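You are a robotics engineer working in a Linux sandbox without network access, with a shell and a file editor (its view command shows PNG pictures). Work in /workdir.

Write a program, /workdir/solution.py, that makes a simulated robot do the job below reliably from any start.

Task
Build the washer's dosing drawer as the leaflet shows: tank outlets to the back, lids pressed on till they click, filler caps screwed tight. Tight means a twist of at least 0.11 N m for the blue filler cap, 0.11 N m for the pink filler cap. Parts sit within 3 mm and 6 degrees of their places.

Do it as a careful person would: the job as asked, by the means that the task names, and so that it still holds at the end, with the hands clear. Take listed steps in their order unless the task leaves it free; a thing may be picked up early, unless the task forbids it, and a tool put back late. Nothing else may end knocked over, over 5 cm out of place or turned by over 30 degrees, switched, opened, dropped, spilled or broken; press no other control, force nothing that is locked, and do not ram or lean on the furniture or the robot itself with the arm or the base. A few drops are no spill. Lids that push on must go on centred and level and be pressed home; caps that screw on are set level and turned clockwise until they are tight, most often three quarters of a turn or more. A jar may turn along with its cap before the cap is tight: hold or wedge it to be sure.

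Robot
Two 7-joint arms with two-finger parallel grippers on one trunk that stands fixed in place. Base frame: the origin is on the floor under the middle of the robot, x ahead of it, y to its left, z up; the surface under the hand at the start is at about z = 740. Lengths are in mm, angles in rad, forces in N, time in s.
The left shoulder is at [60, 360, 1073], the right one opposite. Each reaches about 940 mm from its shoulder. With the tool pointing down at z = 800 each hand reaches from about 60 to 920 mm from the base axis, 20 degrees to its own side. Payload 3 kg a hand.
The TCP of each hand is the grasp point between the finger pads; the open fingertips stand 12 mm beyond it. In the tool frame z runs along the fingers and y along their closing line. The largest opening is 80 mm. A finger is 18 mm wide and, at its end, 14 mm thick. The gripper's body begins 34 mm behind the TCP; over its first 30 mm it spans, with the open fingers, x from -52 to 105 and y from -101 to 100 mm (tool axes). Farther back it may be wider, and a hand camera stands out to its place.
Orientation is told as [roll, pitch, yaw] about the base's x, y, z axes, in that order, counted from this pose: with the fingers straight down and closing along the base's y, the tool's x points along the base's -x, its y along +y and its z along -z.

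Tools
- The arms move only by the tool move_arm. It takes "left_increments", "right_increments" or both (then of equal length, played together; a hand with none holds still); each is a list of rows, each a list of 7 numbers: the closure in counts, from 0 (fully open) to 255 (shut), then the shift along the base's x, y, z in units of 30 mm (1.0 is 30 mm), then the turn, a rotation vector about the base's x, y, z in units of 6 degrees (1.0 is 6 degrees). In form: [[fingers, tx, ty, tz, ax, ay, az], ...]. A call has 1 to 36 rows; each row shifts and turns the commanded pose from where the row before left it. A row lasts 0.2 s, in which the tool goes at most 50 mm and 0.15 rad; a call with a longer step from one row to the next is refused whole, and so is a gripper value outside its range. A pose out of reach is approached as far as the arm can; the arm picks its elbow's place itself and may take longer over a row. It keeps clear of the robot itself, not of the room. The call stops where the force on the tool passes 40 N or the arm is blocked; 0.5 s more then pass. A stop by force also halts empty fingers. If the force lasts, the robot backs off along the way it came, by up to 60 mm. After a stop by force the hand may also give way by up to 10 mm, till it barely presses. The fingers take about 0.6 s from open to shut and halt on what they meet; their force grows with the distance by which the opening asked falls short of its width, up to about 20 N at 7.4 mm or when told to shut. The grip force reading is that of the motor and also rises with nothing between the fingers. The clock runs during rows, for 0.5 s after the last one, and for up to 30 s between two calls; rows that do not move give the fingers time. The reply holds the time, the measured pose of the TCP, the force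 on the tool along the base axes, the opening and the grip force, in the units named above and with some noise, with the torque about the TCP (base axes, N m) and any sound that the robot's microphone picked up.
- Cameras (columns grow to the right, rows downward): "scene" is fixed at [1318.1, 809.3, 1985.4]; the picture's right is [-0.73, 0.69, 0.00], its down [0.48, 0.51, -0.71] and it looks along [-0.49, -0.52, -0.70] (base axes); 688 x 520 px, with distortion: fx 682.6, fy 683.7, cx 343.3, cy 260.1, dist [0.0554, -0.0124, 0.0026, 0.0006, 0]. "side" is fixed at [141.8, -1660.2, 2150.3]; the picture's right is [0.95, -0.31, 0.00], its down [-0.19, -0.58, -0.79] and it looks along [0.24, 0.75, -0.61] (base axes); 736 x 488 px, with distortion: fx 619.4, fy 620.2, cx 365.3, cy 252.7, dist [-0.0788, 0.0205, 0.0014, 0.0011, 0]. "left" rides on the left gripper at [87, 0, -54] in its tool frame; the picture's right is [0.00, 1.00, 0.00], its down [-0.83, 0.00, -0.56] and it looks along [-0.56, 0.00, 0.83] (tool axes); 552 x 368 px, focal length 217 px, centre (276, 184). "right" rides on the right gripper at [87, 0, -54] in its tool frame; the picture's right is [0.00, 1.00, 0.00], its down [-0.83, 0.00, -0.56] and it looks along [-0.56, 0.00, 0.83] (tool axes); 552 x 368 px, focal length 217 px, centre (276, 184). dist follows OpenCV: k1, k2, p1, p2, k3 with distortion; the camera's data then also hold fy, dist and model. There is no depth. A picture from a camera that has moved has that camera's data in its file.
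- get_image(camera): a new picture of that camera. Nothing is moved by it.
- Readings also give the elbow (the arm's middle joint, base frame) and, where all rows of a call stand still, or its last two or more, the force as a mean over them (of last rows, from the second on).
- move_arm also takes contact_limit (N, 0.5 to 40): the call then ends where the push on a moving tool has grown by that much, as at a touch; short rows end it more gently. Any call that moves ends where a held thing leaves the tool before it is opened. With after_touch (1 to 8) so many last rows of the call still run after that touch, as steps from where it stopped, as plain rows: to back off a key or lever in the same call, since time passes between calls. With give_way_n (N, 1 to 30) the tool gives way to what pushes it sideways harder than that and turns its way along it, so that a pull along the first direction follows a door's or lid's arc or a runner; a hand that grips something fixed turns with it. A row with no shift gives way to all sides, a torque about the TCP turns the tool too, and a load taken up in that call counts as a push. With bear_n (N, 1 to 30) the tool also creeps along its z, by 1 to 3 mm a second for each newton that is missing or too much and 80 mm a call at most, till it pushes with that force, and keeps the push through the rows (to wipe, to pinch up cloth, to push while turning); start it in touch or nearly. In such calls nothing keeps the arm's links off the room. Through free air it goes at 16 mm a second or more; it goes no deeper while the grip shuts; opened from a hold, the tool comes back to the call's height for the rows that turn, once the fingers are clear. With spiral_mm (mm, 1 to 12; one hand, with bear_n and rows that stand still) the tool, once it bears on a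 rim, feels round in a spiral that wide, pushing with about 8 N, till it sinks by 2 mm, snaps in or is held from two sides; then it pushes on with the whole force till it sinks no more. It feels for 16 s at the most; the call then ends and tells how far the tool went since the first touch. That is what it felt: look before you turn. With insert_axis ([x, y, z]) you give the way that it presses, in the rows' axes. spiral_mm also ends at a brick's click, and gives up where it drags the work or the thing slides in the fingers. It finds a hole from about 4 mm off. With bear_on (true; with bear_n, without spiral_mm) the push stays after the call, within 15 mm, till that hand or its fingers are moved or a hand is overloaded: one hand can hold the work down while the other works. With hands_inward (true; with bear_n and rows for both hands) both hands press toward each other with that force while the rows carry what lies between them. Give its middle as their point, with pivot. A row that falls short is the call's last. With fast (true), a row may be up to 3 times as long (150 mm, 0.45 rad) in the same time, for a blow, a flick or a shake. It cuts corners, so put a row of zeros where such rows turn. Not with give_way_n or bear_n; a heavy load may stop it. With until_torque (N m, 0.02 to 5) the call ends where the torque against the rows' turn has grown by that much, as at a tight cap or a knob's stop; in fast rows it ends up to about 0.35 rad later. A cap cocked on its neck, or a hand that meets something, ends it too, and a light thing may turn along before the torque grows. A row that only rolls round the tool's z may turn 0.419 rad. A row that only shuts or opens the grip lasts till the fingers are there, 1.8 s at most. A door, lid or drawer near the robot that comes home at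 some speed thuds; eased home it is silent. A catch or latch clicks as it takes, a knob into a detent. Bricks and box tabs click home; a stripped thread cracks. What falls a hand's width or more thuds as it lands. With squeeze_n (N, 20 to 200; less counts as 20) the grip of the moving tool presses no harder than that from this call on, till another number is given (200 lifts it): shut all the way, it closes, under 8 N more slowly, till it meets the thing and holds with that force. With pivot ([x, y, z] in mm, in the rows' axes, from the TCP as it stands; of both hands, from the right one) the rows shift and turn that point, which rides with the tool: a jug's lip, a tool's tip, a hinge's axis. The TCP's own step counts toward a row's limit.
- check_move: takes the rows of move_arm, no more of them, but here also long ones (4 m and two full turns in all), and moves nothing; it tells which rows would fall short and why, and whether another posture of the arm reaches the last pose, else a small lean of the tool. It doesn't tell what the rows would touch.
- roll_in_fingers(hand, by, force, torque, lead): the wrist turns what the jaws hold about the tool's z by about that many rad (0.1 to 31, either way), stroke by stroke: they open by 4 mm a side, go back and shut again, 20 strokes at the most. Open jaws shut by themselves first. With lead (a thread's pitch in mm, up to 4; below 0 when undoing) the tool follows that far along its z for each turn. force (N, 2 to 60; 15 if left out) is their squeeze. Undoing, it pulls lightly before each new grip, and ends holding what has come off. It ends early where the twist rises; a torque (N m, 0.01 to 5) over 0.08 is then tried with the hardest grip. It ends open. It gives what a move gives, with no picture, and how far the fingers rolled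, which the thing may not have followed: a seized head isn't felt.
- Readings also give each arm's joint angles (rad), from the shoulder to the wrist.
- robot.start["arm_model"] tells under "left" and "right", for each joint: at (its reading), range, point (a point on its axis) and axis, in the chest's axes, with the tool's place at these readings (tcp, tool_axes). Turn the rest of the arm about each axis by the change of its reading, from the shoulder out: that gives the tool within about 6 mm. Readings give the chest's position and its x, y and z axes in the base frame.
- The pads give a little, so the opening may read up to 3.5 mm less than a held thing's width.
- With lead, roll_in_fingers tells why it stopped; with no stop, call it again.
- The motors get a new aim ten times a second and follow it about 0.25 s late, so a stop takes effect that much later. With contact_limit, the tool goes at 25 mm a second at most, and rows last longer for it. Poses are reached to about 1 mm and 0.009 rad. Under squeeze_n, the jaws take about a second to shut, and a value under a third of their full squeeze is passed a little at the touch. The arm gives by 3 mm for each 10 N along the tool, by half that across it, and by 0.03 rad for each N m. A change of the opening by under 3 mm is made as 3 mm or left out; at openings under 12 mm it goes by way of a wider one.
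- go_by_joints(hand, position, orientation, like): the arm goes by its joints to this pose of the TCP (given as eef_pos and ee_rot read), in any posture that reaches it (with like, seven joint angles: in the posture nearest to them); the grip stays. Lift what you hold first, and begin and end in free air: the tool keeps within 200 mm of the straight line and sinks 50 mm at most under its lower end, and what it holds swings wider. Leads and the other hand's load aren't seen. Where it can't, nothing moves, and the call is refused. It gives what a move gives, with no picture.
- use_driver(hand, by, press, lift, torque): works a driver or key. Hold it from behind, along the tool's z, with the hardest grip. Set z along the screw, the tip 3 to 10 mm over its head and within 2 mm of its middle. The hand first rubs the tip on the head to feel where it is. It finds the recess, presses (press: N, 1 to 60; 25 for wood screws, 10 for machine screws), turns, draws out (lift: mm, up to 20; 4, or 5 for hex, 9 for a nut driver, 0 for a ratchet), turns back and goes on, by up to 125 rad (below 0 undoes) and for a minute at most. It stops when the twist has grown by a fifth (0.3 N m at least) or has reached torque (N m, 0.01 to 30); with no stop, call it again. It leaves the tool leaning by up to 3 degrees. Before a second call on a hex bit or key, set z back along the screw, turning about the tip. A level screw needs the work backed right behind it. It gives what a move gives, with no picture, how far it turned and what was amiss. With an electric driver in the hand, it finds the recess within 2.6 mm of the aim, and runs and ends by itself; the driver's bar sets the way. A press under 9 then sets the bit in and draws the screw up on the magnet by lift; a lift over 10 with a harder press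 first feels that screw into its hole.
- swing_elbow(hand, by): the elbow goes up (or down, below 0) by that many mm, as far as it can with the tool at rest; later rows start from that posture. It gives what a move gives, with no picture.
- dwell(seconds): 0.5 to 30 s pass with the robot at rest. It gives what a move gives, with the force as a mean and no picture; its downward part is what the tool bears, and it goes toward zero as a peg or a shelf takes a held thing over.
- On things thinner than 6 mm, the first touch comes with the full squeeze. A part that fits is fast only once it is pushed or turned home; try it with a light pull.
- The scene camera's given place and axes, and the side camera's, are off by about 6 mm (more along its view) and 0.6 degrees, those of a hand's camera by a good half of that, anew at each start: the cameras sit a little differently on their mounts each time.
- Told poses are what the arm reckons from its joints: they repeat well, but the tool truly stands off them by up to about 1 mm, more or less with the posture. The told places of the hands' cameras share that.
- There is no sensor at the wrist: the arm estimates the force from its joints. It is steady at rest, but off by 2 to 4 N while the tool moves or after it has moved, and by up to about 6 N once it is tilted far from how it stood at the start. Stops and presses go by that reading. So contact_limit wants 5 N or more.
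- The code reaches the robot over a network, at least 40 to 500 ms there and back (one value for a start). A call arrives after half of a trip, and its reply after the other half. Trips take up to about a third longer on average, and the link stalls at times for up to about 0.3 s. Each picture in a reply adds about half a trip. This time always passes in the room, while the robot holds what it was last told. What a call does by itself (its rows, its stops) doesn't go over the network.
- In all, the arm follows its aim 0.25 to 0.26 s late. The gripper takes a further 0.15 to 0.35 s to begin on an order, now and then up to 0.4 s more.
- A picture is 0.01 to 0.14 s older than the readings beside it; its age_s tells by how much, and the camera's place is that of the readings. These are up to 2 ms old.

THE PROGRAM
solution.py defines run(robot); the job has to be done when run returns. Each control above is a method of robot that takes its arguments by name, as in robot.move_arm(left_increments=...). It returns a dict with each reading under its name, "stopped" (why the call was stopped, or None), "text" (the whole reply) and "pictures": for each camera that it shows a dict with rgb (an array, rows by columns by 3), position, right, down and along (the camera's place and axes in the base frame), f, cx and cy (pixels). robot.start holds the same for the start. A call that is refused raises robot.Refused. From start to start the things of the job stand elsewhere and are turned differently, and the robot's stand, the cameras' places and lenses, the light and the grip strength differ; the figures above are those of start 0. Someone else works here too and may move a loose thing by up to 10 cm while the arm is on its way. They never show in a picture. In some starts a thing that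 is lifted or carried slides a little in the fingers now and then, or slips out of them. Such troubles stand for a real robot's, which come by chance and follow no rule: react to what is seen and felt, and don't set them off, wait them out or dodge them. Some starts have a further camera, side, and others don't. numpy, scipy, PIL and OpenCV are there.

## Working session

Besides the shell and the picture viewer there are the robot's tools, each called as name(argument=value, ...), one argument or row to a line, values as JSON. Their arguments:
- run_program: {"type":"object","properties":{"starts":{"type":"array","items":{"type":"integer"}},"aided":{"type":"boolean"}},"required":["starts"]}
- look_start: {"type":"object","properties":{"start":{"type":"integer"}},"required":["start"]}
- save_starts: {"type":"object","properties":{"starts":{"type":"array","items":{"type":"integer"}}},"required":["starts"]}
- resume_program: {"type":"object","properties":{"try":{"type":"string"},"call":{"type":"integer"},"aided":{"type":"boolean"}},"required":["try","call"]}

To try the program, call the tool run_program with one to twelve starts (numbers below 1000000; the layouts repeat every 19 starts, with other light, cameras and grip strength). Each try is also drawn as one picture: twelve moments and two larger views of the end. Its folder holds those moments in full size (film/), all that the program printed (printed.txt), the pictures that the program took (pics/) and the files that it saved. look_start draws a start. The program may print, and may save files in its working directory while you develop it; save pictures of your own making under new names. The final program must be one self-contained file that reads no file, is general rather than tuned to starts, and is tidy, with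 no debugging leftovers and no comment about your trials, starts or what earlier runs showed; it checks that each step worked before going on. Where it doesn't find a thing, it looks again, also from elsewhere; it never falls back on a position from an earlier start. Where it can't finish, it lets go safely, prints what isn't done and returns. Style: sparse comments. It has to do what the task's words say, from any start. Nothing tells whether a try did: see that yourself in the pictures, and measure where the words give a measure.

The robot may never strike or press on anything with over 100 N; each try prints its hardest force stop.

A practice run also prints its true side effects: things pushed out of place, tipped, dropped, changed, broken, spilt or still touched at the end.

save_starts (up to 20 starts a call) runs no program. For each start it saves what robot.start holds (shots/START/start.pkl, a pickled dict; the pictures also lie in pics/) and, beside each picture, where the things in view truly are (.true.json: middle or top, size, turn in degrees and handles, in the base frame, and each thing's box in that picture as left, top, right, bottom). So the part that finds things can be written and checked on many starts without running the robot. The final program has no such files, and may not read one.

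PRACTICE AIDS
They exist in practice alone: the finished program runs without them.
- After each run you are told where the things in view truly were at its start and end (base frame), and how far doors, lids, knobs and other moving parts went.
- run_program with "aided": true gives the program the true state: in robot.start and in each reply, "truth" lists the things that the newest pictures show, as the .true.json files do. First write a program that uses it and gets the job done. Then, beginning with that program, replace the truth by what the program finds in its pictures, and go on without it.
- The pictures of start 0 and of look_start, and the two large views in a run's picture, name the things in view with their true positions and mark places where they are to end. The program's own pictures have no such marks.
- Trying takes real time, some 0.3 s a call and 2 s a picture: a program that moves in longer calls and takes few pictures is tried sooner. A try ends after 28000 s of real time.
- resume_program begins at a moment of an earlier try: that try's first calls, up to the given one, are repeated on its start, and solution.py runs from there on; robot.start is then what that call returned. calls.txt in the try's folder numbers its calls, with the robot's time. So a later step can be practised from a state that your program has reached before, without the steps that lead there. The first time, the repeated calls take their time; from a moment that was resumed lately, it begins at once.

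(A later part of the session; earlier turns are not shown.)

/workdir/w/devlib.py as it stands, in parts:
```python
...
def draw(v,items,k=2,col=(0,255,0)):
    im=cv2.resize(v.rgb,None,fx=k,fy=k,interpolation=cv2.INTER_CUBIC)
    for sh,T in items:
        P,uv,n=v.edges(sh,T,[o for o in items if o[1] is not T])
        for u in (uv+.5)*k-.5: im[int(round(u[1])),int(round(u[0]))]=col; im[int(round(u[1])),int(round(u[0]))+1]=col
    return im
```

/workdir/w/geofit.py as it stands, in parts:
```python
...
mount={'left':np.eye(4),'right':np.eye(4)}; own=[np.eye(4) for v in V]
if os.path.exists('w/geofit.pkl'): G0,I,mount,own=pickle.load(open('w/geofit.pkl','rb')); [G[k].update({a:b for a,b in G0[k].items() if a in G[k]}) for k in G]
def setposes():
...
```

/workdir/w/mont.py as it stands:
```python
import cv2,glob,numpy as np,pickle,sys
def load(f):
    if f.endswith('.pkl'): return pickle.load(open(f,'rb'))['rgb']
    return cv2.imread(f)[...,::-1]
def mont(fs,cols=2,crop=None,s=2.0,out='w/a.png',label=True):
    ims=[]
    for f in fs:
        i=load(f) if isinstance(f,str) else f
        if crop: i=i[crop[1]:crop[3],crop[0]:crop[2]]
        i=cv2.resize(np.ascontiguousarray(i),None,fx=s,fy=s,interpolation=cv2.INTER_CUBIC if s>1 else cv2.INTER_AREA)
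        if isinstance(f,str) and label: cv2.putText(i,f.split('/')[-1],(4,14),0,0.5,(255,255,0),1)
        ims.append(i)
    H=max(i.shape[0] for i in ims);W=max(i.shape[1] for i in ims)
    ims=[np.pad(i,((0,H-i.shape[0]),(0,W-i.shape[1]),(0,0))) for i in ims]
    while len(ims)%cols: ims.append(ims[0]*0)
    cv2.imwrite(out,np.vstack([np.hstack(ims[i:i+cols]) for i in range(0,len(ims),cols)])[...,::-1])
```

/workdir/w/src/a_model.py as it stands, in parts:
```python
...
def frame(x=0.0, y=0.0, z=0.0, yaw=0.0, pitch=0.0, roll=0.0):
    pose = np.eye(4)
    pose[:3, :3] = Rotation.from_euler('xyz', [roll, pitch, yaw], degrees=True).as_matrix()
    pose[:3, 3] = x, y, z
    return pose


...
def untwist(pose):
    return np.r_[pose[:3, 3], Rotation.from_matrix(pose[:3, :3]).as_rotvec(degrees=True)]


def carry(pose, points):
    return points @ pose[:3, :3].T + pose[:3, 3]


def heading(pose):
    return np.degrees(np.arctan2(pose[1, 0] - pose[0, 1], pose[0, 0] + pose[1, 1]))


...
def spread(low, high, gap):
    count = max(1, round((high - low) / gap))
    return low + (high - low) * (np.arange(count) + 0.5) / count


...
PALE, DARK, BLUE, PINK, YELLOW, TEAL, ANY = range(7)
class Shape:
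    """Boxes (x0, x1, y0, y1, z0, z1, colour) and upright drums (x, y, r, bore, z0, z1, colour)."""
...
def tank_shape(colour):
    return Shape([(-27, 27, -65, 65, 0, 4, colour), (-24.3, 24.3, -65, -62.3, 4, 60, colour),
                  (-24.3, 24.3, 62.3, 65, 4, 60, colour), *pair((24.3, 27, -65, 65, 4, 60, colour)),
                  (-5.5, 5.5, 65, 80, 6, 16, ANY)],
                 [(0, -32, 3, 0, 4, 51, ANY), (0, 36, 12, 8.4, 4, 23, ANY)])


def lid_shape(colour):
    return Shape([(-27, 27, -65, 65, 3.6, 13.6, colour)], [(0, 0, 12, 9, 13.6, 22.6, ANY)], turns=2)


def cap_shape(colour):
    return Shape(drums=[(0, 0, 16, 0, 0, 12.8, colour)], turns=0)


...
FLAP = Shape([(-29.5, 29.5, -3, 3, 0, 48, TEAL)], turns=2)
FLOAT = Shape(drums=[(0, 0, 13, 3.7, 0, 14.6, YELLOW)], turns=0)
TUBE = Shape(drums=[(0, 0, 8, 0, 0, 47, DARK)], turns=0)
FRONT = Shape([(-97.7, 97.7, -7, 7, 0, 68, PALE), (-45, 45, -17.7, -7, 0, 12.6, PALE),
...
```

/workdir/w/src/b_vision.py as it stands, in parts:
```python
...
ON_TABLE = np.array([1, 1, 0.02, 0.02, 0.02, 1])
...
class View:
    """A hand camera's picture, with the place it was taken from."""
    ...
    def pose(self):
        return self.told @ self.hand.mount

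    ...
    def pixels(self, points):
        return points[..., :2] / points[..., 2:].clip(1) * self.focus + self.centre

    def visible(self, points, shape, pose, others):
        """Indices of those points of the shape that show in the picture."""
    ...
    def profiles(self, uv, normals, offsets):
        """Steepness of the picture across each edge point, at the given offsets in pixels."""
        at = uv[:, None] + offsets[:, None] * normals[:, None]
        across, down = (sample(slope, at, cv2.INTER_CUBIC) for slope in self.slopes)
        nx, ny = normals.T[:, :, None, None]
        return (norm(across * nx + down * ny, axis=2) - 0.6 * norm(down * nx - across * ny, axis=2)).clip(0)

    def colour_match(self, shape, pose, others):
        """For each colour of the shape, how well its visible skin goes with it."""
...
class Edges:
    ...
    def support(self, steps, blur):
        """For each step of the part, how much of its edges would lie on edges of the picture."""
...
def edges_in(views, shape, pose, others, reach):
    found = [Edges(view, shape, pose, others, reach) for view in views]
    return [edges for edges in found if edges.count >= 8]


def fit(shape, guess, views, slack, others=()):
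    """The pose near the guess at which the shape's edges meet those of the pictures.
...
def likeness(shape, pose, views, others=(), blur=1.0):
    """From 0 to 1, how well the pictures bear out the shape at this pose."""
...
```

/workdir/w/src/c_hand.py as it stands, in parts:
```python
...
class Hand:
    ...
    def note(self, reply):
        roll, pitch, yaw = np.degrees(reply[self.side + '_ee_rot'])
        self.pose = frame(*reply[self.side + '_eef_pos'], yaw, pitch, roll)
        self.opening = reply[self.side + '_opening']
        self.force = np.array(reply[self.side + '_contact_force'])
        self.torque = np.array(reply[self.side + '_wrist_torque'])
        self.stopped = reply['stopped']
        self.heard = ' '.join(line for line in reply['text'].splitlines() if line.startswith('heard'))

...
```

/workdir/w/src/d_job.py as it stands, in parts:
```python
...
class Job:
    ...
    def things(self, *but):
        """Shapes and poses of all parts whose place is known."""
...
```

```bash
cd /workdir; cut -c1-230 runs/017_start0/log.txt | grep -v '   pic' | head -120; wc -l w/src/*
```

```text
   3   find blue tank True (561.6 193.2 744.0 y-92.0) 0.79/0.62 [1]
   7   cal left [2.0, 2.16, 0.33, -0.34, 0.39, -0.33] 3
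  13   cal left [2.14, 2.21, 0.64, -0.33, 0.33, -0.15] 6
  13   find drawer front True (701.7 270.3 744.0 y-91.9) 0.61/0.49 [1, 2, 3, 4, 5, 6]
  13   find blue tank True (566.3 196.2 744.0 y-91.7) 0.81/0.65 [1, 2, 3, 4, 5, 6]
  13   find blue lid True (568.9 282.6 744.0 y88.4) 0.70/0.44 [1, 2, 3, 4, 5, 6]
  13   find blue filler cap True (639.0 356.8 744.0 y-0.0) 0.63/0.30 [1, 2, 3, 4, 5, 6]
  13   find blue tank's float True (575.3 358.7 744.0 y-0.0) 0.72/0.23 [1, 2, 3, 4, 5, 6]
  13   find blue tank's filter tube True (518.3 364.0 744.0 y-0.0) 0.54/0.24 [1, 2, 3, 4, 5, 6]
  18   find pink tank True (573.0 -230.2 744.0 y-92.4) 0.84/0.71 [8]
  22   cal right [-0.76, -0.3, 0.11, 0.17, 0.27, -0.2] 3
  28   cal right [-0.39, 0.1, 0.24, 0.26, 0.18, -0.25] 6
  28   find pink tank True (571.8 -230.5 744.0 y-92.1) 0.82/0.68 [8, 9, 10, 11, 12, 13]
  28   find pink lid True (632.3 -334.2 744.0 y89.4) 0.77/0.41 [8, 9, 10, 11, 12, 13]
  28   find gel flap True (697.0 -253.2 744.0 y87.7) 0.82/0.31 [8, 9, 10, 11, 12, 13]
  28   find pink filler cap False None 0.37/0.00 [8, 9, 10, 11, 12, 13]
  28   find pink tank's float True (569.9 -393.1 744.0 y0.0) 0.80/0.24 [8, 9, 10, 11, 12, 13]
  28   find pink tank's filter tube True (512.6 -394.9 744.0 y0.0) 0.68/0.33 [8, 9, 10, 11, 12, 13]
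  31   find tub True (640.4 -6.2 740.0 y36.7) 0.68/0.45 [7, 14]
  31   grip tub r (-31.6 10.0 34.0 y-90.0) (3, 17)
  34   find tub True (640.4 -6.0 740.0 y36.7) 0.64/0.41 [15]
  37    play r 7 {'contact_limit': 8} (609.3 -16.7 773.5 y-53.3) F [ 0.1 -0.8  2.5] Tz 0.16 o 17.2  
  38    shut 3.1 (609.2 -16.8 772.5 y-53.3)
  41    play r 2 {'contact_limit': 8} (558.9 13.7 772.8 y179.9) F [-0.2  1.1  1.9] Tz 0.17 o 3.1  
  43   grip gel flap r (0.0 0.0 47.0 y-90.0) (59, 73)
  46   find gel flap True (696.6 -253.2 744.0 y88.0) 0.82/0.39 [16]
  49    play r 7 {'contact_limit': 8} (696.6 -252.8 788.6 y-1.9) F [1.  0.2 2.8] Tz 0.34 o 72.9  
  50    shut 58.1 (696.6 -252.9 789.0 y-1.9)
  53   sight gel flap seat (527.9 -17.2 744.3 y-90.2) dtub [-0.6 -1.9 -0.1] slide [ 2.2  0.2 -0.9  0.1  0.2 -0.2] loose [ 2.2  0.2 -0.9  0.1  0.2 -0.2] [0.62, 0.51, 0.75]
  55   sight gel flap seat (528.1 -17.2 744.2 y-90.1) dtub [-0.   0.2  0.1] slide [-1.1  0.2  1.3  0.  -0.6 -0.1] loose [-1.1  0.2  1.3  0.  -0.6 -0.1] [0.64, 0.74, 0.84]
  58    play r 13 {'contact_limit': 8} (527.2 -18.1 789.0 y-0.1 t-0.2,0.7) F [-0.9 -0.6  2.9] Tz 0.21 o 58.1 stopped in row 13 (right hand): the force on 
  58   place ok ['gel flap'] t=121
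  60  mount ok ['gel flap'] t=124
  60   grip blue tank l (0.0 3.0 51.0 y90.0) (54, 68)
  64   find blue tank True (566.3 195.9 744.0 y-91.7) 0.80/0.58 [19]
  67    play l 7 {'contact_limit': 8} (568.6 195.5 794.4 y-1.6 t-0.2,-0.2) F [1.  1.  2.5] Tz 0.22 o 67.9  
  68    shut 53.8 (568.6 195.5 794.3 y-1.6 t-0.2,-0.2)
  70   sight blue tank seat (547.0 43.4 744.2 y-90.3) dtub [ 0.4 -0.4 -0.2] slide [-0.2 -0.6 -0.1  0.3  0.1 -0.1] loose [-0.2 -0.6 -0.2  0.3  0.2 -0.1] [0.62, 0.63, 0.64]
  73    play l 14 {'contact_limit': 8} (549.2 44.7 794.2 y-0.3 t-0.1,-0.3) F [ 0.7 -0.9  0.8] Tz 0.01 o 53.8 stopped in row 14 (left hand): the force on  
  73   place ok ['blue tank'] t=146
  75  mount ok ['blue tank'] t=149
  75   grip pink tank r (0.0 3.0 51.0 y90.0) (54, 68)
  79   find pink tank True (571.9 -230.4 744.0 y-92.2) 0.78/0.57 [21]
  82    play r 7 {'contact_limit': 8} (575.2 -230.3 795.0 y-1.9) F [-0.9 -0.6  2.3] Tz 0.34 o 67.9  
  83    shut 53.8 (575.2 -230.1 795.1 y-1.9)
  85   sight pink tank seat (544.7 -77.5 744.3 y-90.1) dtub [-2.5 -1.8  0.2] slide [-0.8 -0.2 -1.  -0.   0.2 -0.2] loose [-0.8 -0.2 -1.  -0.   0.2 -0.2] [0.6, 0.53, 0.62]
  88    play r 14 {'contact_limit': 8} (550.1 -77.7 795.0 y0.3 t0.0,-0.3) F [0.9 0.2 2.8] Tz 0.24 o 53.8 stopped in row 14 (right hand): the force on 
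  88   place ok ['pink tank'] t=172
  90  mount ok ['pink tank'] t=174
  90   grip blue tank's float l (0.0 0.0 19.0 y-15.0) (26, 40)
  94   find blue tank's float True (575.8 358.0 744.0 y-0.0) 0.76/0.19 [23]
  97    play l 7 {'contact_limit': 8} (576.5 358.1 763.3 y-15.0) F [-1.4  0.6  1.4] Tz 0.17 o 39.8  
  98    shut 24.6 (576.4 358.0 763.3 y-15.0)
 100   sight blue tank's float seat (514.9 44.4 748.3 y-90.1) dtub [1.4 2.  0.2] slide [ 0.8  0.4 -1.3  0.3 -2.2  0. ] loose [ 0.8  0.4 -1.3  0.3 -2.2  0. ] [0.59, 0.36, 0.55]
 102   sight blue tank's float seat (514.7 44.6 748.4 y-90.2) dtub [ 0.1 -0.2 -0.1] slide [ 0.5 -0.5 -0.1  0.2 -0.5  0. ] loose [ 0.5 -0.5 -0.1  0.2 -0.5  0. ] [0.59, 0.41, 0.54]
 105    play l 6 {'contact_limit': 8} (515.1 45.6 801.0 y-90.0 t-0.9,2.3) F [-0.3  0.6  0.3] Tz -0.02 o 24.6  
 105   place ok ["blue tank's float"] t=199
 107  mount ok ["blue tank's float"] t=201
 107   grip blue tank's filter tube l (0.0 0.0 50.0 y-15.0) (16, 30)
 110   find blue tank's filter tube True (518.4 363.8 744.0 y-0.0) 0.79/0.17 [26]
 113    play l 7 {'contact_limit': 8} (518.8 364.1 794.6 y-15.1 t-0.2,-0.1) F [-0.7 -0.3  0.1] Tz -0.01 o 30.0  
 114    shut 15.2 (518.5 364.3 794.2 y-15.1 t-0.2,-0.1)
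 116   sight blue tank's filter tube seat (581.8 46.0 748.2 y-90.2) dtub [-1.6 -0.9 -0.1] slide [-0.7 -0.   0.4  0.2 -2.1  0. ] loose [-0.7 -0.   0.4  0.2 -2.1  0. ] [0.59, 0.31, 0.41]
 118   sight blue tank's filter tube seat (581.9 46.4 748.2 y-90.3) dtub [-0.4  0.  -0. ] slide [ 0.1  0.1  0.1 -0.   0.  -0. ] loose [-5.6  0.1  1.1  0.2 -6.  -0. ] [0.57, 0.34, 0.36]
 121    play l 10 {'contact_limit': 8} (583.2 45.8 798.2 y-45.3 t-0.2,1.8) F [-0.2  0.1  1.2] Tz 0.06 o 15.2 stopped in row 10 (left hand): the force on  
 121   place ok ["blue tank's filter tube"] t=225
 123  mount ok ["blue tank's filter tube"] t=227
 123   grip pink tank's float r (0.0 0.0 19.0 y45.0) (26, 40)
 127   find pink tank's float True (517.6 -347.9 744.0 y-0.0) 0.83/0.08 [29]
 127   grip pink tank's float r (0.0 0.0 19.0 y30.0) (26, 40)
 129   find pink tank's float True (514.0 -344.7 744.0 y0.0) 0.79/0.28 [30]
 129   grip pink tank's float r (0.0 0.0 19.0 y30.0) (26, 40)
 131   find pink tank's float True (514.1 -344.4 744.0 y0.0) 0.79/0.28 [31]
 134    play r 7 {'contact_limit': 8} (513.3 -344.6 762.9 y30.1 t-0.3,-0.1) F [-1.3 -0.8  1.2] Tz 0.17 o 39.8  
 135    shut 24.6 (513.2 -344.6 763.1 y30.1 t-0.3,-0.1)
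 137   sight pink tank's float seat (514.0 -74.5 748.3 y-89.6) dtub [-1.2 -1.3  0.7] slide [ 0.7  0.9 -0.6 -0.9  4.  -0.1] loose [ 0.7  0.9 -0.6 -0.9  4.  -0.1] [0.61, 0.34, 0.48]
 139   sight pink tank's float seat (513.6 -75.0 748.4 y-89.5) dtub [0.6 0.3 0.1] slide [ 0.2  0.2 -0.5  0.3  0.7 -0. ] loose [ 0.2  0.2 -0.5  0.3  0.7 -0. ] [0.62, 0.47, 0.54]
 142    play r 6 {'contact_limit': 8} (514.5 -76.4 800.8 y90.6 t0.5,-4.7) F [-0.7 -0.5  3.1] Tz 0.31 o 24.2  
 142   place ok ["pink tank's float"] t=256
 144  mount ok ["pink tank's float"] t=258
 144   grip pink tank's filter tube r (0.0 0.0 50.0 y15.0) (16, 30)
 147   find pink tank's filter tube True (512.2 -394.0 744.0 y0.0) 0.70/0.30 [34]
 150    play r 7 {'contact_limit': 8} (510.9 -394.7 793.4 y14.8) F [-0.5 -1.4  2.3] Tz 0.25 o 30.0  
 151    shut 14.8 (510.8 -394.6 793.5 y14.8)
 153   sight pink tank's filter tube seat (581.1 -74.5 748.3 y-89.9) dtub [-0.4  0.  -0.3] slide [-5.   1.5  0.8 -2.  -9.1 -0.1] loose [-5.   1.5  0.8 -2.  -9.1 -0.1] [0.58, 0.28, 0.35]
 155   sight pink tank's filter tube seat (581.6 -74.4 748.3 y-89.9) dtub [ 0.   0.6 -0.1] slide [-2.2 -0.8  1.9  0.8  0.   0.1] loose [-2.2 -0.8  1.9  0.8  0.   0.1] [0.58, 0.29, 0.53]
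 157   sight pink tank's filter tube seat (581.8 -73.9 748.3 y-89.9) dtub [-0.5  0.2 -0.1] slide [-0.4  0.3  0.8  0.  -0.4  0. ] loose [-0.4  0.3  0.8  0.  -0.4  0. ] [0.57, 0.41, 0.5]
 160    play r 10 {'contact_limit': 8} (586.5 -71.2 804.3 y44.9 t1.1,9.0) F [-0.8 -1.1  1.9] Tz 0.14 o 14.8 stopped in row 7 (right hand): the force on  
 163   sight pink tank's filter tube seat (582.3 -73.5 748.3 y-89.8) dtub [-0.3  0.3  0.1] slide [-0.2  0.2 -0.1 -0.  -0.1 -0. ] loose [-3.   0.3  2.1  0.  -5.8  0.1] [0.56, 0.44, 0.46]
 166    play r 10 {'contact_limit': 8} (587.7 -69.3 816.5 y45.1 t1.5,8.9) F [-0.8 -0.4  3.7] Tz 0.19 o 14.8 stopped in row 3 (right hand): the force on  
 169   sight pink tank's filter tube seat (582.2 -73.6 748.3 y-89.7) dtub [ 0.1 -0.1 -0. ] slide [-0. -0.  0.  0. -0.  0.] loose [-0.2 -0.2  1.   0.6  0.5  0.1] [0.54, 0.48, 0.5]
 172    play r 10 {'contact_limit': 8} (587.1 -70.6 806.5 y45.4 t1.2,9.8) F [-1.8 -1.1  3. ] Tz 0.26 o 14.8 stopped in row 5 (right hand): the force on  
 175   sight pink tank's filter tube seat (581.9 -73.1 748.3 y-89.8) dtub [-0.4 -0.4  0.1] slide [-0.  0.  0.  0.  0.  0.] loose [ 0.2  0.2  0.1  0.7 -4.   0.2] [0.55, 0.35, 0.38]
 178    play r 10 {'contact_limit': 8} (587.1 -69.4 804.4 y45.4 t0.9,9.3) F [-1.4 -1.   0.2] Tz 0.16 o 14.8 stopped in row 7 (right hand): the force on  
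 181   find tub False (545.3 -12.4 740.4 y-89.6) 0.21/0.15 [41]
 181 !! place Trouble the tub is not where it was
 181 Traceback (most recent call last):
  File "solution.py", line 1042, in run
    try: _run(_Spy(robot))
         ~~~~^^^^^^^^^^^^^
  File "solution.py", line 976, in run
    Job(robot).build()
    ~~~~~~~~~~~~~~~~^^
  File "solution.py", line 970, in build
    self.mount(part)
    ~~~~~~~~~~^^^^^^
  File "solution.py", line 991, in g
    try: r=f(*a,**k)
           ~^^^^^^^^
  File "solution.py", line 956, in mount
    self.place(hand, part)
    ~~~~~~~~~~^^^^^^^^^^^^
  File "solution.py", line 991, in g
    try: r=f(*a,**k)
           ~^^^^^^^^
  File "solution.py", line 914, in place
    seat = self.sight(hand, part)
  File "solution.py", line 1030, in _s
    _LK.clear(); b=h.hold; t=J.tub.pose; r=_sight(J,h,part,*a,**k)
                                           ~~~~~~^^^^^^^^^^^^^^^^^
  202 w/src/a_model.py
  292 w/src/b_vision.py
  115 w/src/c_hand.py
  361 w/src/d_job.py
  970 total
```

```bash
cd /workdir; cat >> w/devlib.py <<'EOF'
class FakeRobot:
    start=pickle.load(open('/workdir/shots/0/start.pkl','rb'))
    class Refused(Exception): pass
def load(run,n):
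    d=pickle.load(open(glob.glob(f'/workdir/runs/{run:03d}_*/v{n:03d}.pkl')[0],'rb'))
    J=Job(FakeRobot); h=J.hands[d['side']=='right']; h.pose=h.goal=d['pose']; h.opening=d['opening']; h.mount=d['mount']; h.hold=d['hold']
    for p in J.parts:
        p.pose,p.seated=d['parts'][p.name][:2]
        if p.name==d['load']: h.load=p
    J.d=d
    return J,h,View(d['pic'],h)
def P_(T):
    r=untwist(frame(yaw=-heading(T))@T)[3:5]
    return '(%.1f %.1f %.1f y%.1f'%(*T[:3,3],heading(T))+(' t%.1f,%.1f)'%tuple(r) if norm(r)>.25 else ')')
def shw(run,ns,crop=(130,60,420,340),k=2,cols=3,over=True):
    ims=[]
    for n in ns:
        J,h,v=load(run,n); im=draw(v,J.things() if over else [],k)
        if crop: im=im[crop[1]*k:crop[3]*k,crop[0]*k:crop[2]*k].copy()
        cv2.putText(im,str(n),(4,16),0,.6,(255,255,0),2); ims.append(im)
    mont(ims,cols,None,1,'/workdir/w/a.png')
EOF
python3 -c "
exec(open('w/devlib.py').read())
shw(17,[17,18,20,22,24,27],crop=(140,70,410,340))"
```

```text
(no output)
```

View /workdir/w/a.png

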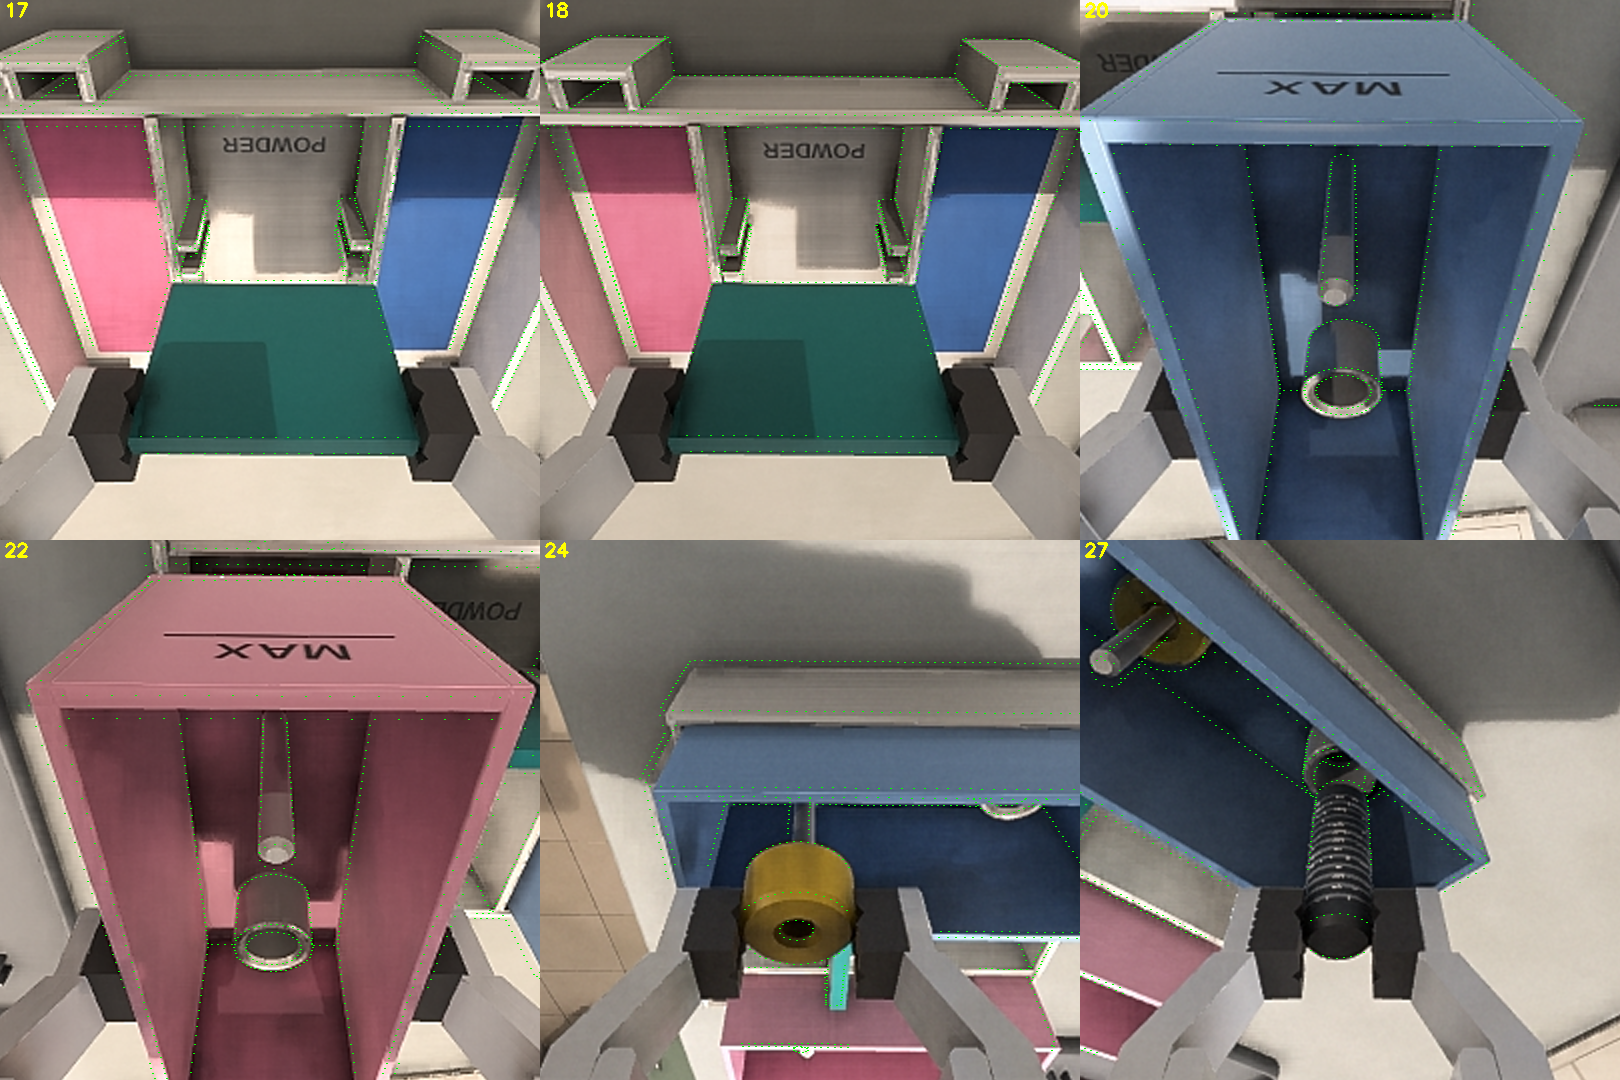

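```bash
cd /workdir; python3 -c "
exec(open('w/devlib.py').read())
ims=[]
for n,c in ((23,(236,150,316,240)),(24,(236,205,316,295)),(32,(236,205,316,295)),(26,(236,150,316,240)),(27,(236,185,316,295)),(35,(236,185,316,295))):
    J,h,v=load(17,n); k=6
    im=draw(v,J.things(),k)[c[1]*k:c[3]*k,c[0]*k:c[2]*k]; im=(255*(im/255.)**.6).astype(np.uint8); ims.append(im)
mont(ims,3,None,1,'w/a.png')"
```

```text
(no output)
```

View /workdir/w/a.png

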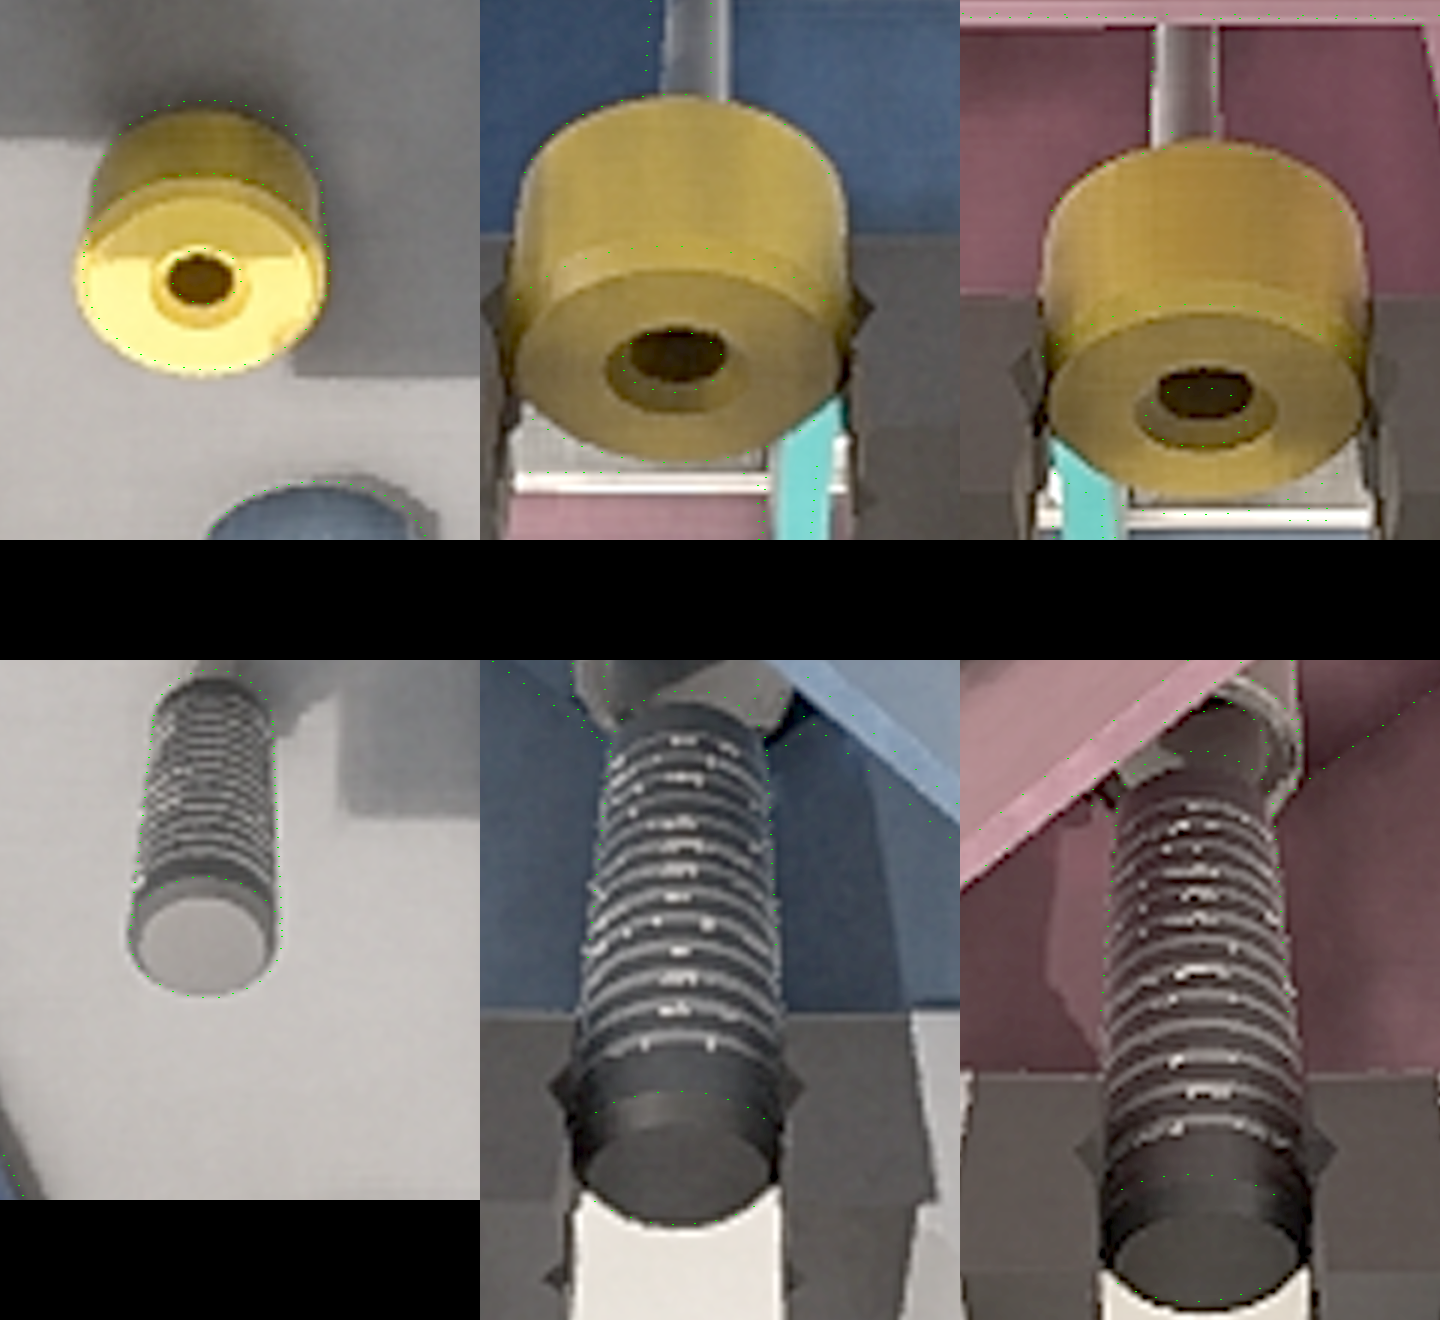

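```bash
cd /workdir; cat > /tmp/prof.py <<'EOF'
exec(open('/workdir/w/devlib.py').read())
G,I,mount,own=pickle.load(open('w/geofit.pkl','rb'))
fs=sorted(glob.glob('runs/007_start0/*.pkl')); V=[]
class H: pass
for f,o in zip(fs,own):
    p=pickle.load(open(f,'rb')); h=H(); r=p['reading']; a=np.degrees(r[p['cam']+'_ee_rot']); h.pose=frame(*r[p['cam']+'_eef_pos'],a[2],a[1],a[0]); h.opening=80; h.mount=mount[p['cam']]@o
    V.append(View(p,h))
def heat(T,rs,zs,occ,dmax=230):
    out=np.zeros((len(zs),len(rs))); cnt=out+1e-6
    a=spread(0,2*np.pi,.15)
    for v in V:
        if norm(v.pose[:3,3]-T[:3,3])>dmax: continue
        M=inv(v.pose)@T
        for j,z in enumerate(zs):
            P=np.concatenate([np.c_[r*np.cos(a),r*np.sin(a),z+0*a] for r in rs]); D=np.tile(np.c_[-np.sin(a),np.cos(a),0*a],(len(rs),1)); ri=np.repeat(np.arange(len(rs)),len(a))
            i=v.visible(P,occ,T,[])
            if not len(i): continue
            uv=v.pixels(carry(M,P[i])); w=v.pixels(carry(M,P[i]+.1*D[i]))-uv; n=w[:,::-1]*(-1,1)/norm(w,axis=1)[:,None]
            g=v.profiles(uv,n,np.array([-1.,0,1])); s=(g[:,1]-(g[:,0]+g[:,2])/2).clip(0); s=s/(s+4)
            np.add.at(out[j],ri[i],s); np.add.at(cnt[j],ri[i],1)
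    return np.where(cnt>15,out/cnt,0)
ims=[]
def show(T,r0,r1,z0,z1,occ):
    rs=np.arange(r0,r1,.2); zs=np.arange(z0,z1,.2); h=heat(T,rs,zs,occ)
    im=cv2.resize(cv2.applyColorMap((255*h/h.max()).astype(np.uint8),cv2.COLORMAP_INFERNO)[::-1,:,::-1].copy(),None,fx=5,fy=5,interpolation=0)
    for r in range(r0,r1):
        for z in range(z0,z1): cv2.circle(im,(int((r-r0)*25+2),im.shape[0]-int((z-z0)*25+3)),1,(0,255,0),-1)
        if r%2==0: cv2.putText(im,str(r),(int((r-r0)*25),10),0,.35,(255,255,255),1)
    for z in range(z0,z1,2): cv2.putText(im,str(z),(0,im.shape[0]-int((z-z0)*25)),0,.35,(255,255,255),1)
    ims.append(im)
d=lambda r,z0,z1,b=0:Shape(drums=[(0,0,r,b,z0,z1,ANY)])
show(I[7][1],2,15,-2,18,d(11.5,1,14,6)); show(I[5][1],10,19,-2,18,d(14,1,12)); show(I[9][1],3,11,34,52,d(6.5,1,46)); show(I[9][1],3,11,-3,12,d(6.5,1,46))
show(I[3][1],6,15,10,27,Shape([(-27,27,-65,65,3,13,ANY)],[(0,0,11,10,13,21,ANY)]))
show(I[1][1]@frame(0,36),5,15,12,27,Shape(tank_shape(ANY).boxes-(0,0,36,36,0,0,0),[(0,0,11,10,4,21,ANY)]))
mont(ims,6,None,.9,'w/a.png')
EOF
python3 /tmp/prof.py
```

```text
(no output)
```

View /workdir/w/a.png

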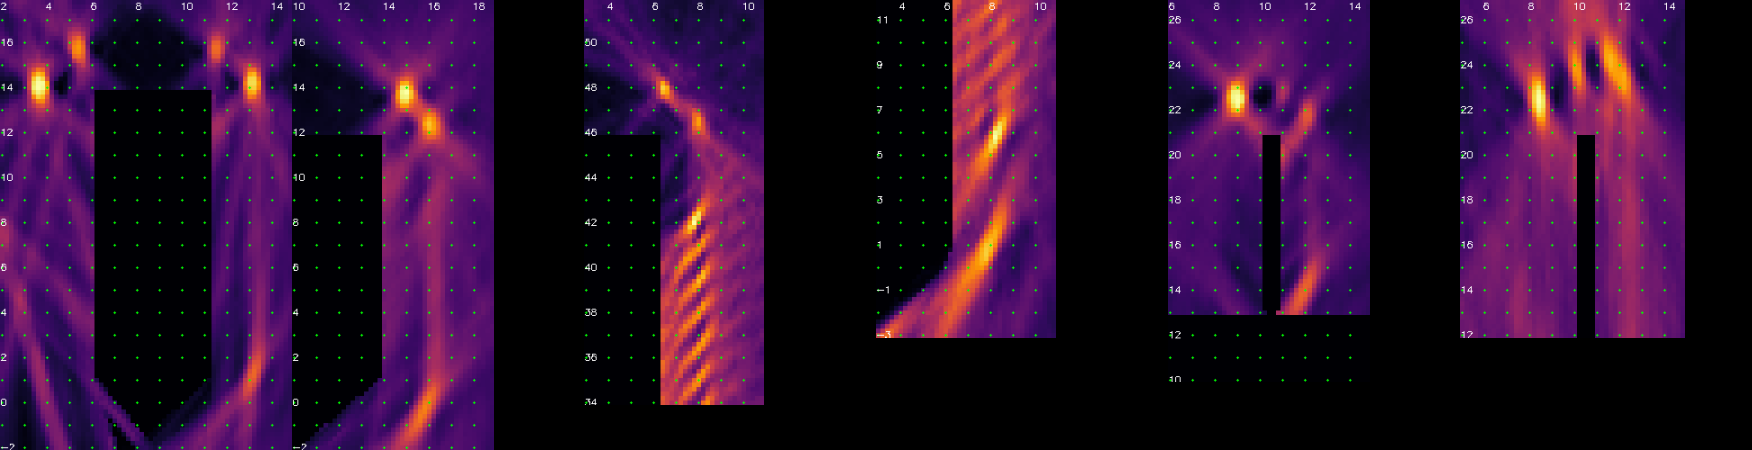

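```bash
cd /workdir; python3 - <<'EOF'
import re
f='w/src/a_model.py'; s=open(f).read()
s=s.replace("[(0, -32, 3, 0, 4, 51, ANY), (0, 36, 12, 8.4, 4, 23, ANY)])","[(0, -32, 3, 0, 4, 50.8, ANY), (0, 36, 12, 8.4, 4, 22.8, ANY)])")
s=s.replace("24.3","24.4").replace("62.3","62.4")
s=s.replace("[(0, 0, 12, 9, 13.6, 22.6, ANY)], turns=2)","[(0, 0, 11.8, 9, 13.6, 22.4, ANY)], turns=2)")
s=s.replace("drums=[(0, 0, 16, 0, 0, 12.8, colour)]","drums=[(0, 0, 16, 0, 0, 12.6, colour), (0, 0, 14.8, 0, 1, 13.8, colour)]")
s=s.replace("drums=[(0, 0, 13, 3.7, 0, 14.6, YELLOW)]","drums=[(0, 0, 13, 3.7, 1.6, 14.3, YELLOW), (0, 0, 11.4, 5.4, 0, 15.9, YELLOW)]")
s=s.replace("drums=[(0, 0, 8, 0, 0, 47, DARK)]","drums=[(0, 0, 8, 0, 1.6, 46.4, DARK), (0, 0, 6.4, 0, 0, 48, DARK)]")
open(f,'w').write(s)
EOF
cat > /tmp/inh.py <<'EOF'
exec(open('/workdir/w/devlib.py').read())
for ns in ((17,18),(20,),(22,),(24,25),(27,28),(32,33),(35,36,37)):
    ref=None
    for n in ns:
        J,h,v=load(17,n); part=h.load
        if ref is None: ref=h.hold
        h.hold=ref; others=J.things(part); axes=np.abs(h.hold[:3,:3]); o=[]
        for shift,turn in (((0.3,0.3,0.3),(0.15,0.3,0.15)),((1,0.4,1),(0.3,1,0.5)),((3,0.4,3),(0.5,4,1))):
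            p=fit(part.shape,part.pose,[v],np.r_[axes@shift,axes@turn],others)
            a=inv(h.pose)@part.pose; b=inv(h.pose)@p
            o.append('%s %s %.2f'%(np.round((b-a)[:3,3],1),np.round(untwist(b@inv(a))[3:],1),likeness(part.shape,p,[v],others,.7)))
        print(n,part.name[-6:],' | '.join(o))
EOF
python3 /tmp/inh.py
```

```text
17 l flap [0.  0.1 0.3] [ 0.   0.2 -0. ] 0.50 | [ 1.3  0.6 -0.1] [ 0.1 -0.5 -0.1] 0.78 | [ 1.9  0.4 -0.7] [ 0.1 -0.  -0.2] 0.81
18 l flap [0.3 0.4 0.6] [ 0.   0.3 -0. ] 0.48 | [1.3 0.5 0.5] [ 0.1 -0.4 -0.2] 0.77 | [1.2 0.6 0.8] [ 0.1 -0.8 -0.3] 0.80
20 e tank [-0.2 -0.4 -0.2] [ 0.1  0.2 -0. ] 0.55 | [-0.3 -0.4 -0.2] [ 0.2  0.2 -0.1] 0.56 | [-0.3 -0.3 -0.2] [ 0.3  0.2 -0.1] 0.56
22 k tank [-0.9 -0.1 -0.8] [-0.   0.1 -0.1] 0.51 | [-0.9 -0.2 -1. ] [-0.  -0.  -0.2] 0.55 | [-0.9 -0.2 -1. ] [-0.  -0.  -0.2] 0.55
24  float [-0.4  0.3 -0.2] [-0.  -0.1  0. ] 0.48 | [-1.3  0.4  0.4] [-0.1  0.   0. ] 0.61 | [-2.3  0.4  1. ] [-0.3  0.6  0. ] 0.71
25  float [-0.3  0.  -0. ] [ 0.  -0.1 -0. ] 0.52 | [-1.2  0.   0.6] [-0.1  0.1  0. ] 0.62 | [-1.9  0.   1. ] [-0.3  0.5  0. ] 0.71
27 r tube [0.2 0.1 0.2] [-0.1  0.1  0. ] 0.44 | [0.  0.  0.4] [-0.1  0.1  0. ] 0.47 | [-0.3 -0.   0.7] [-0.3 -0.   0. ] 0.48
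28 r tube [0.3 0.2 0.3] [-0.1  0.2  0. ] 0.40 | [0.2 0.2 0.4] [-0.1  0.1  0. ] 0.42 | [0.  0.2 0.6] [-0.2 -0.   0. ] 0.42
32  float [-1.1  0.6 -0.9] [-0.1 -0.1  0. ] 0.63 | [-1.   0.7 -1.2] [ 0.   0.2 -0. ] 0.71 | [-1.1  0.7 -1.1] [ 0.2  0.4 -0. ] 0.74
33  float [-1.3  0.8 -1. ] [-0.1 -0.2  0. ] 0.45 | [-0.9  0.9 -1.7] [-0.1  0.2  0. ] 0.73 | [-0.9  0.9 -1.8] [-0.   0.4 -0. ] 0.74
35 r tube [0.2 0.1 0.2] [ 0.   0.1 -0. ] 0.30 | [0.2 0.3 0.7] [-0.5  0.   0. ] 0.46 | [-0.   0.1  0.9] [-1.  -0.1  0. ] 0.54
36 r tube [0.2 0.1 0.2] [-0.  0.  0.] 0.24 | [0.4 0.3 0.9] [-0.4  0.3  0. ] 0.41 | [ 0.1 -0.1  1.3] [-1.  -0.1  0. ] 0.47
37 r tube [0.2 0.1 0.2] [ 0.   0.1 -0. ] 0.19 | [0.6 0.5 1.3] [-0.4  0.3  0. ] 0.40 | [0.3 0.2 1.8] [-1.  -0.3  0. ] 0.43
```

```bash
cd /workdir; python3 -c "
exec(open('w/devlib.py').read())
ims=[]; T=frame(633,-395.5,744); sh=cap_shape(PINK)
for n in (8,9,10,11,12,13,29,34):
    J,h,v=load(17,n); h.mount=load(17,29)[1].mount
    u,w=v.pixels(carry(inv(v.pose),T[:3,3]+(0,0,10))).astype(int)
    if not(30<u<520 and 30<w<330): continue
    p=fit(sh,T,[v],ON_TABLE); e=edges_in([v],sh,p,[],3)
    print(n,P_(p),likeness(sh,p,[v]),[x.support(np.zeros((1,6)),.6)/x.count for x in e],{k:x.mean() for k,x in v.colour_match(sh,p,[]).items()},v.rgb[w,u])
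    ims+=[v.rgb[w-30:w+30,u-30:u+30],np.dstack([v.colours[PINK][w-30:w+30,u-30:u+30]*255]*3).astype(np.uint8)]
mont(ims,6,None,4,'w/a.png')"
```

```text
8 (633.0 -395.4 744.0 y0.0) 0.3749468966219361 [array([0.76])] {np.int64(3): np.float32(0.24590164)} [254 231 233]
9 (632.9 -395.4 744.0 y-0.0) 0.4136850636584457 [array([0.81])] {np.int64(3): np.float32(0.26133204)} [254 232 233]
10 (633.1 -395.1 744.0 y0.0) 0.2572873944082938 [array([0.57])] {np.int64(3): np.float32(0.20689656)} [255 248 244]
12 (633.5 -395.9 744.0 y0.0) 0.3988522648555734 [array([0.72])] {np.int64(3): np.float32(0.29634187)} [252 227 228]
13 (633.2 -395.5 744.0 y0.0) 0.39975936122252476 [array([0.78])] {np.int64(3): np.float32(0.264)} [254 243 243]
29 (633.4 -394.6 744.0 y-0.0) 0.34579085665118153 [array([0.7])] {np.int64(3): np.float32(0.24590164)} [255 253 254]
34 (633.4 -394.5 744.0 y-0.0) 0.3590569291753617 [array([0.7])] {np.int64(3): np.float32(0.26431572)} [254 237 237]
```

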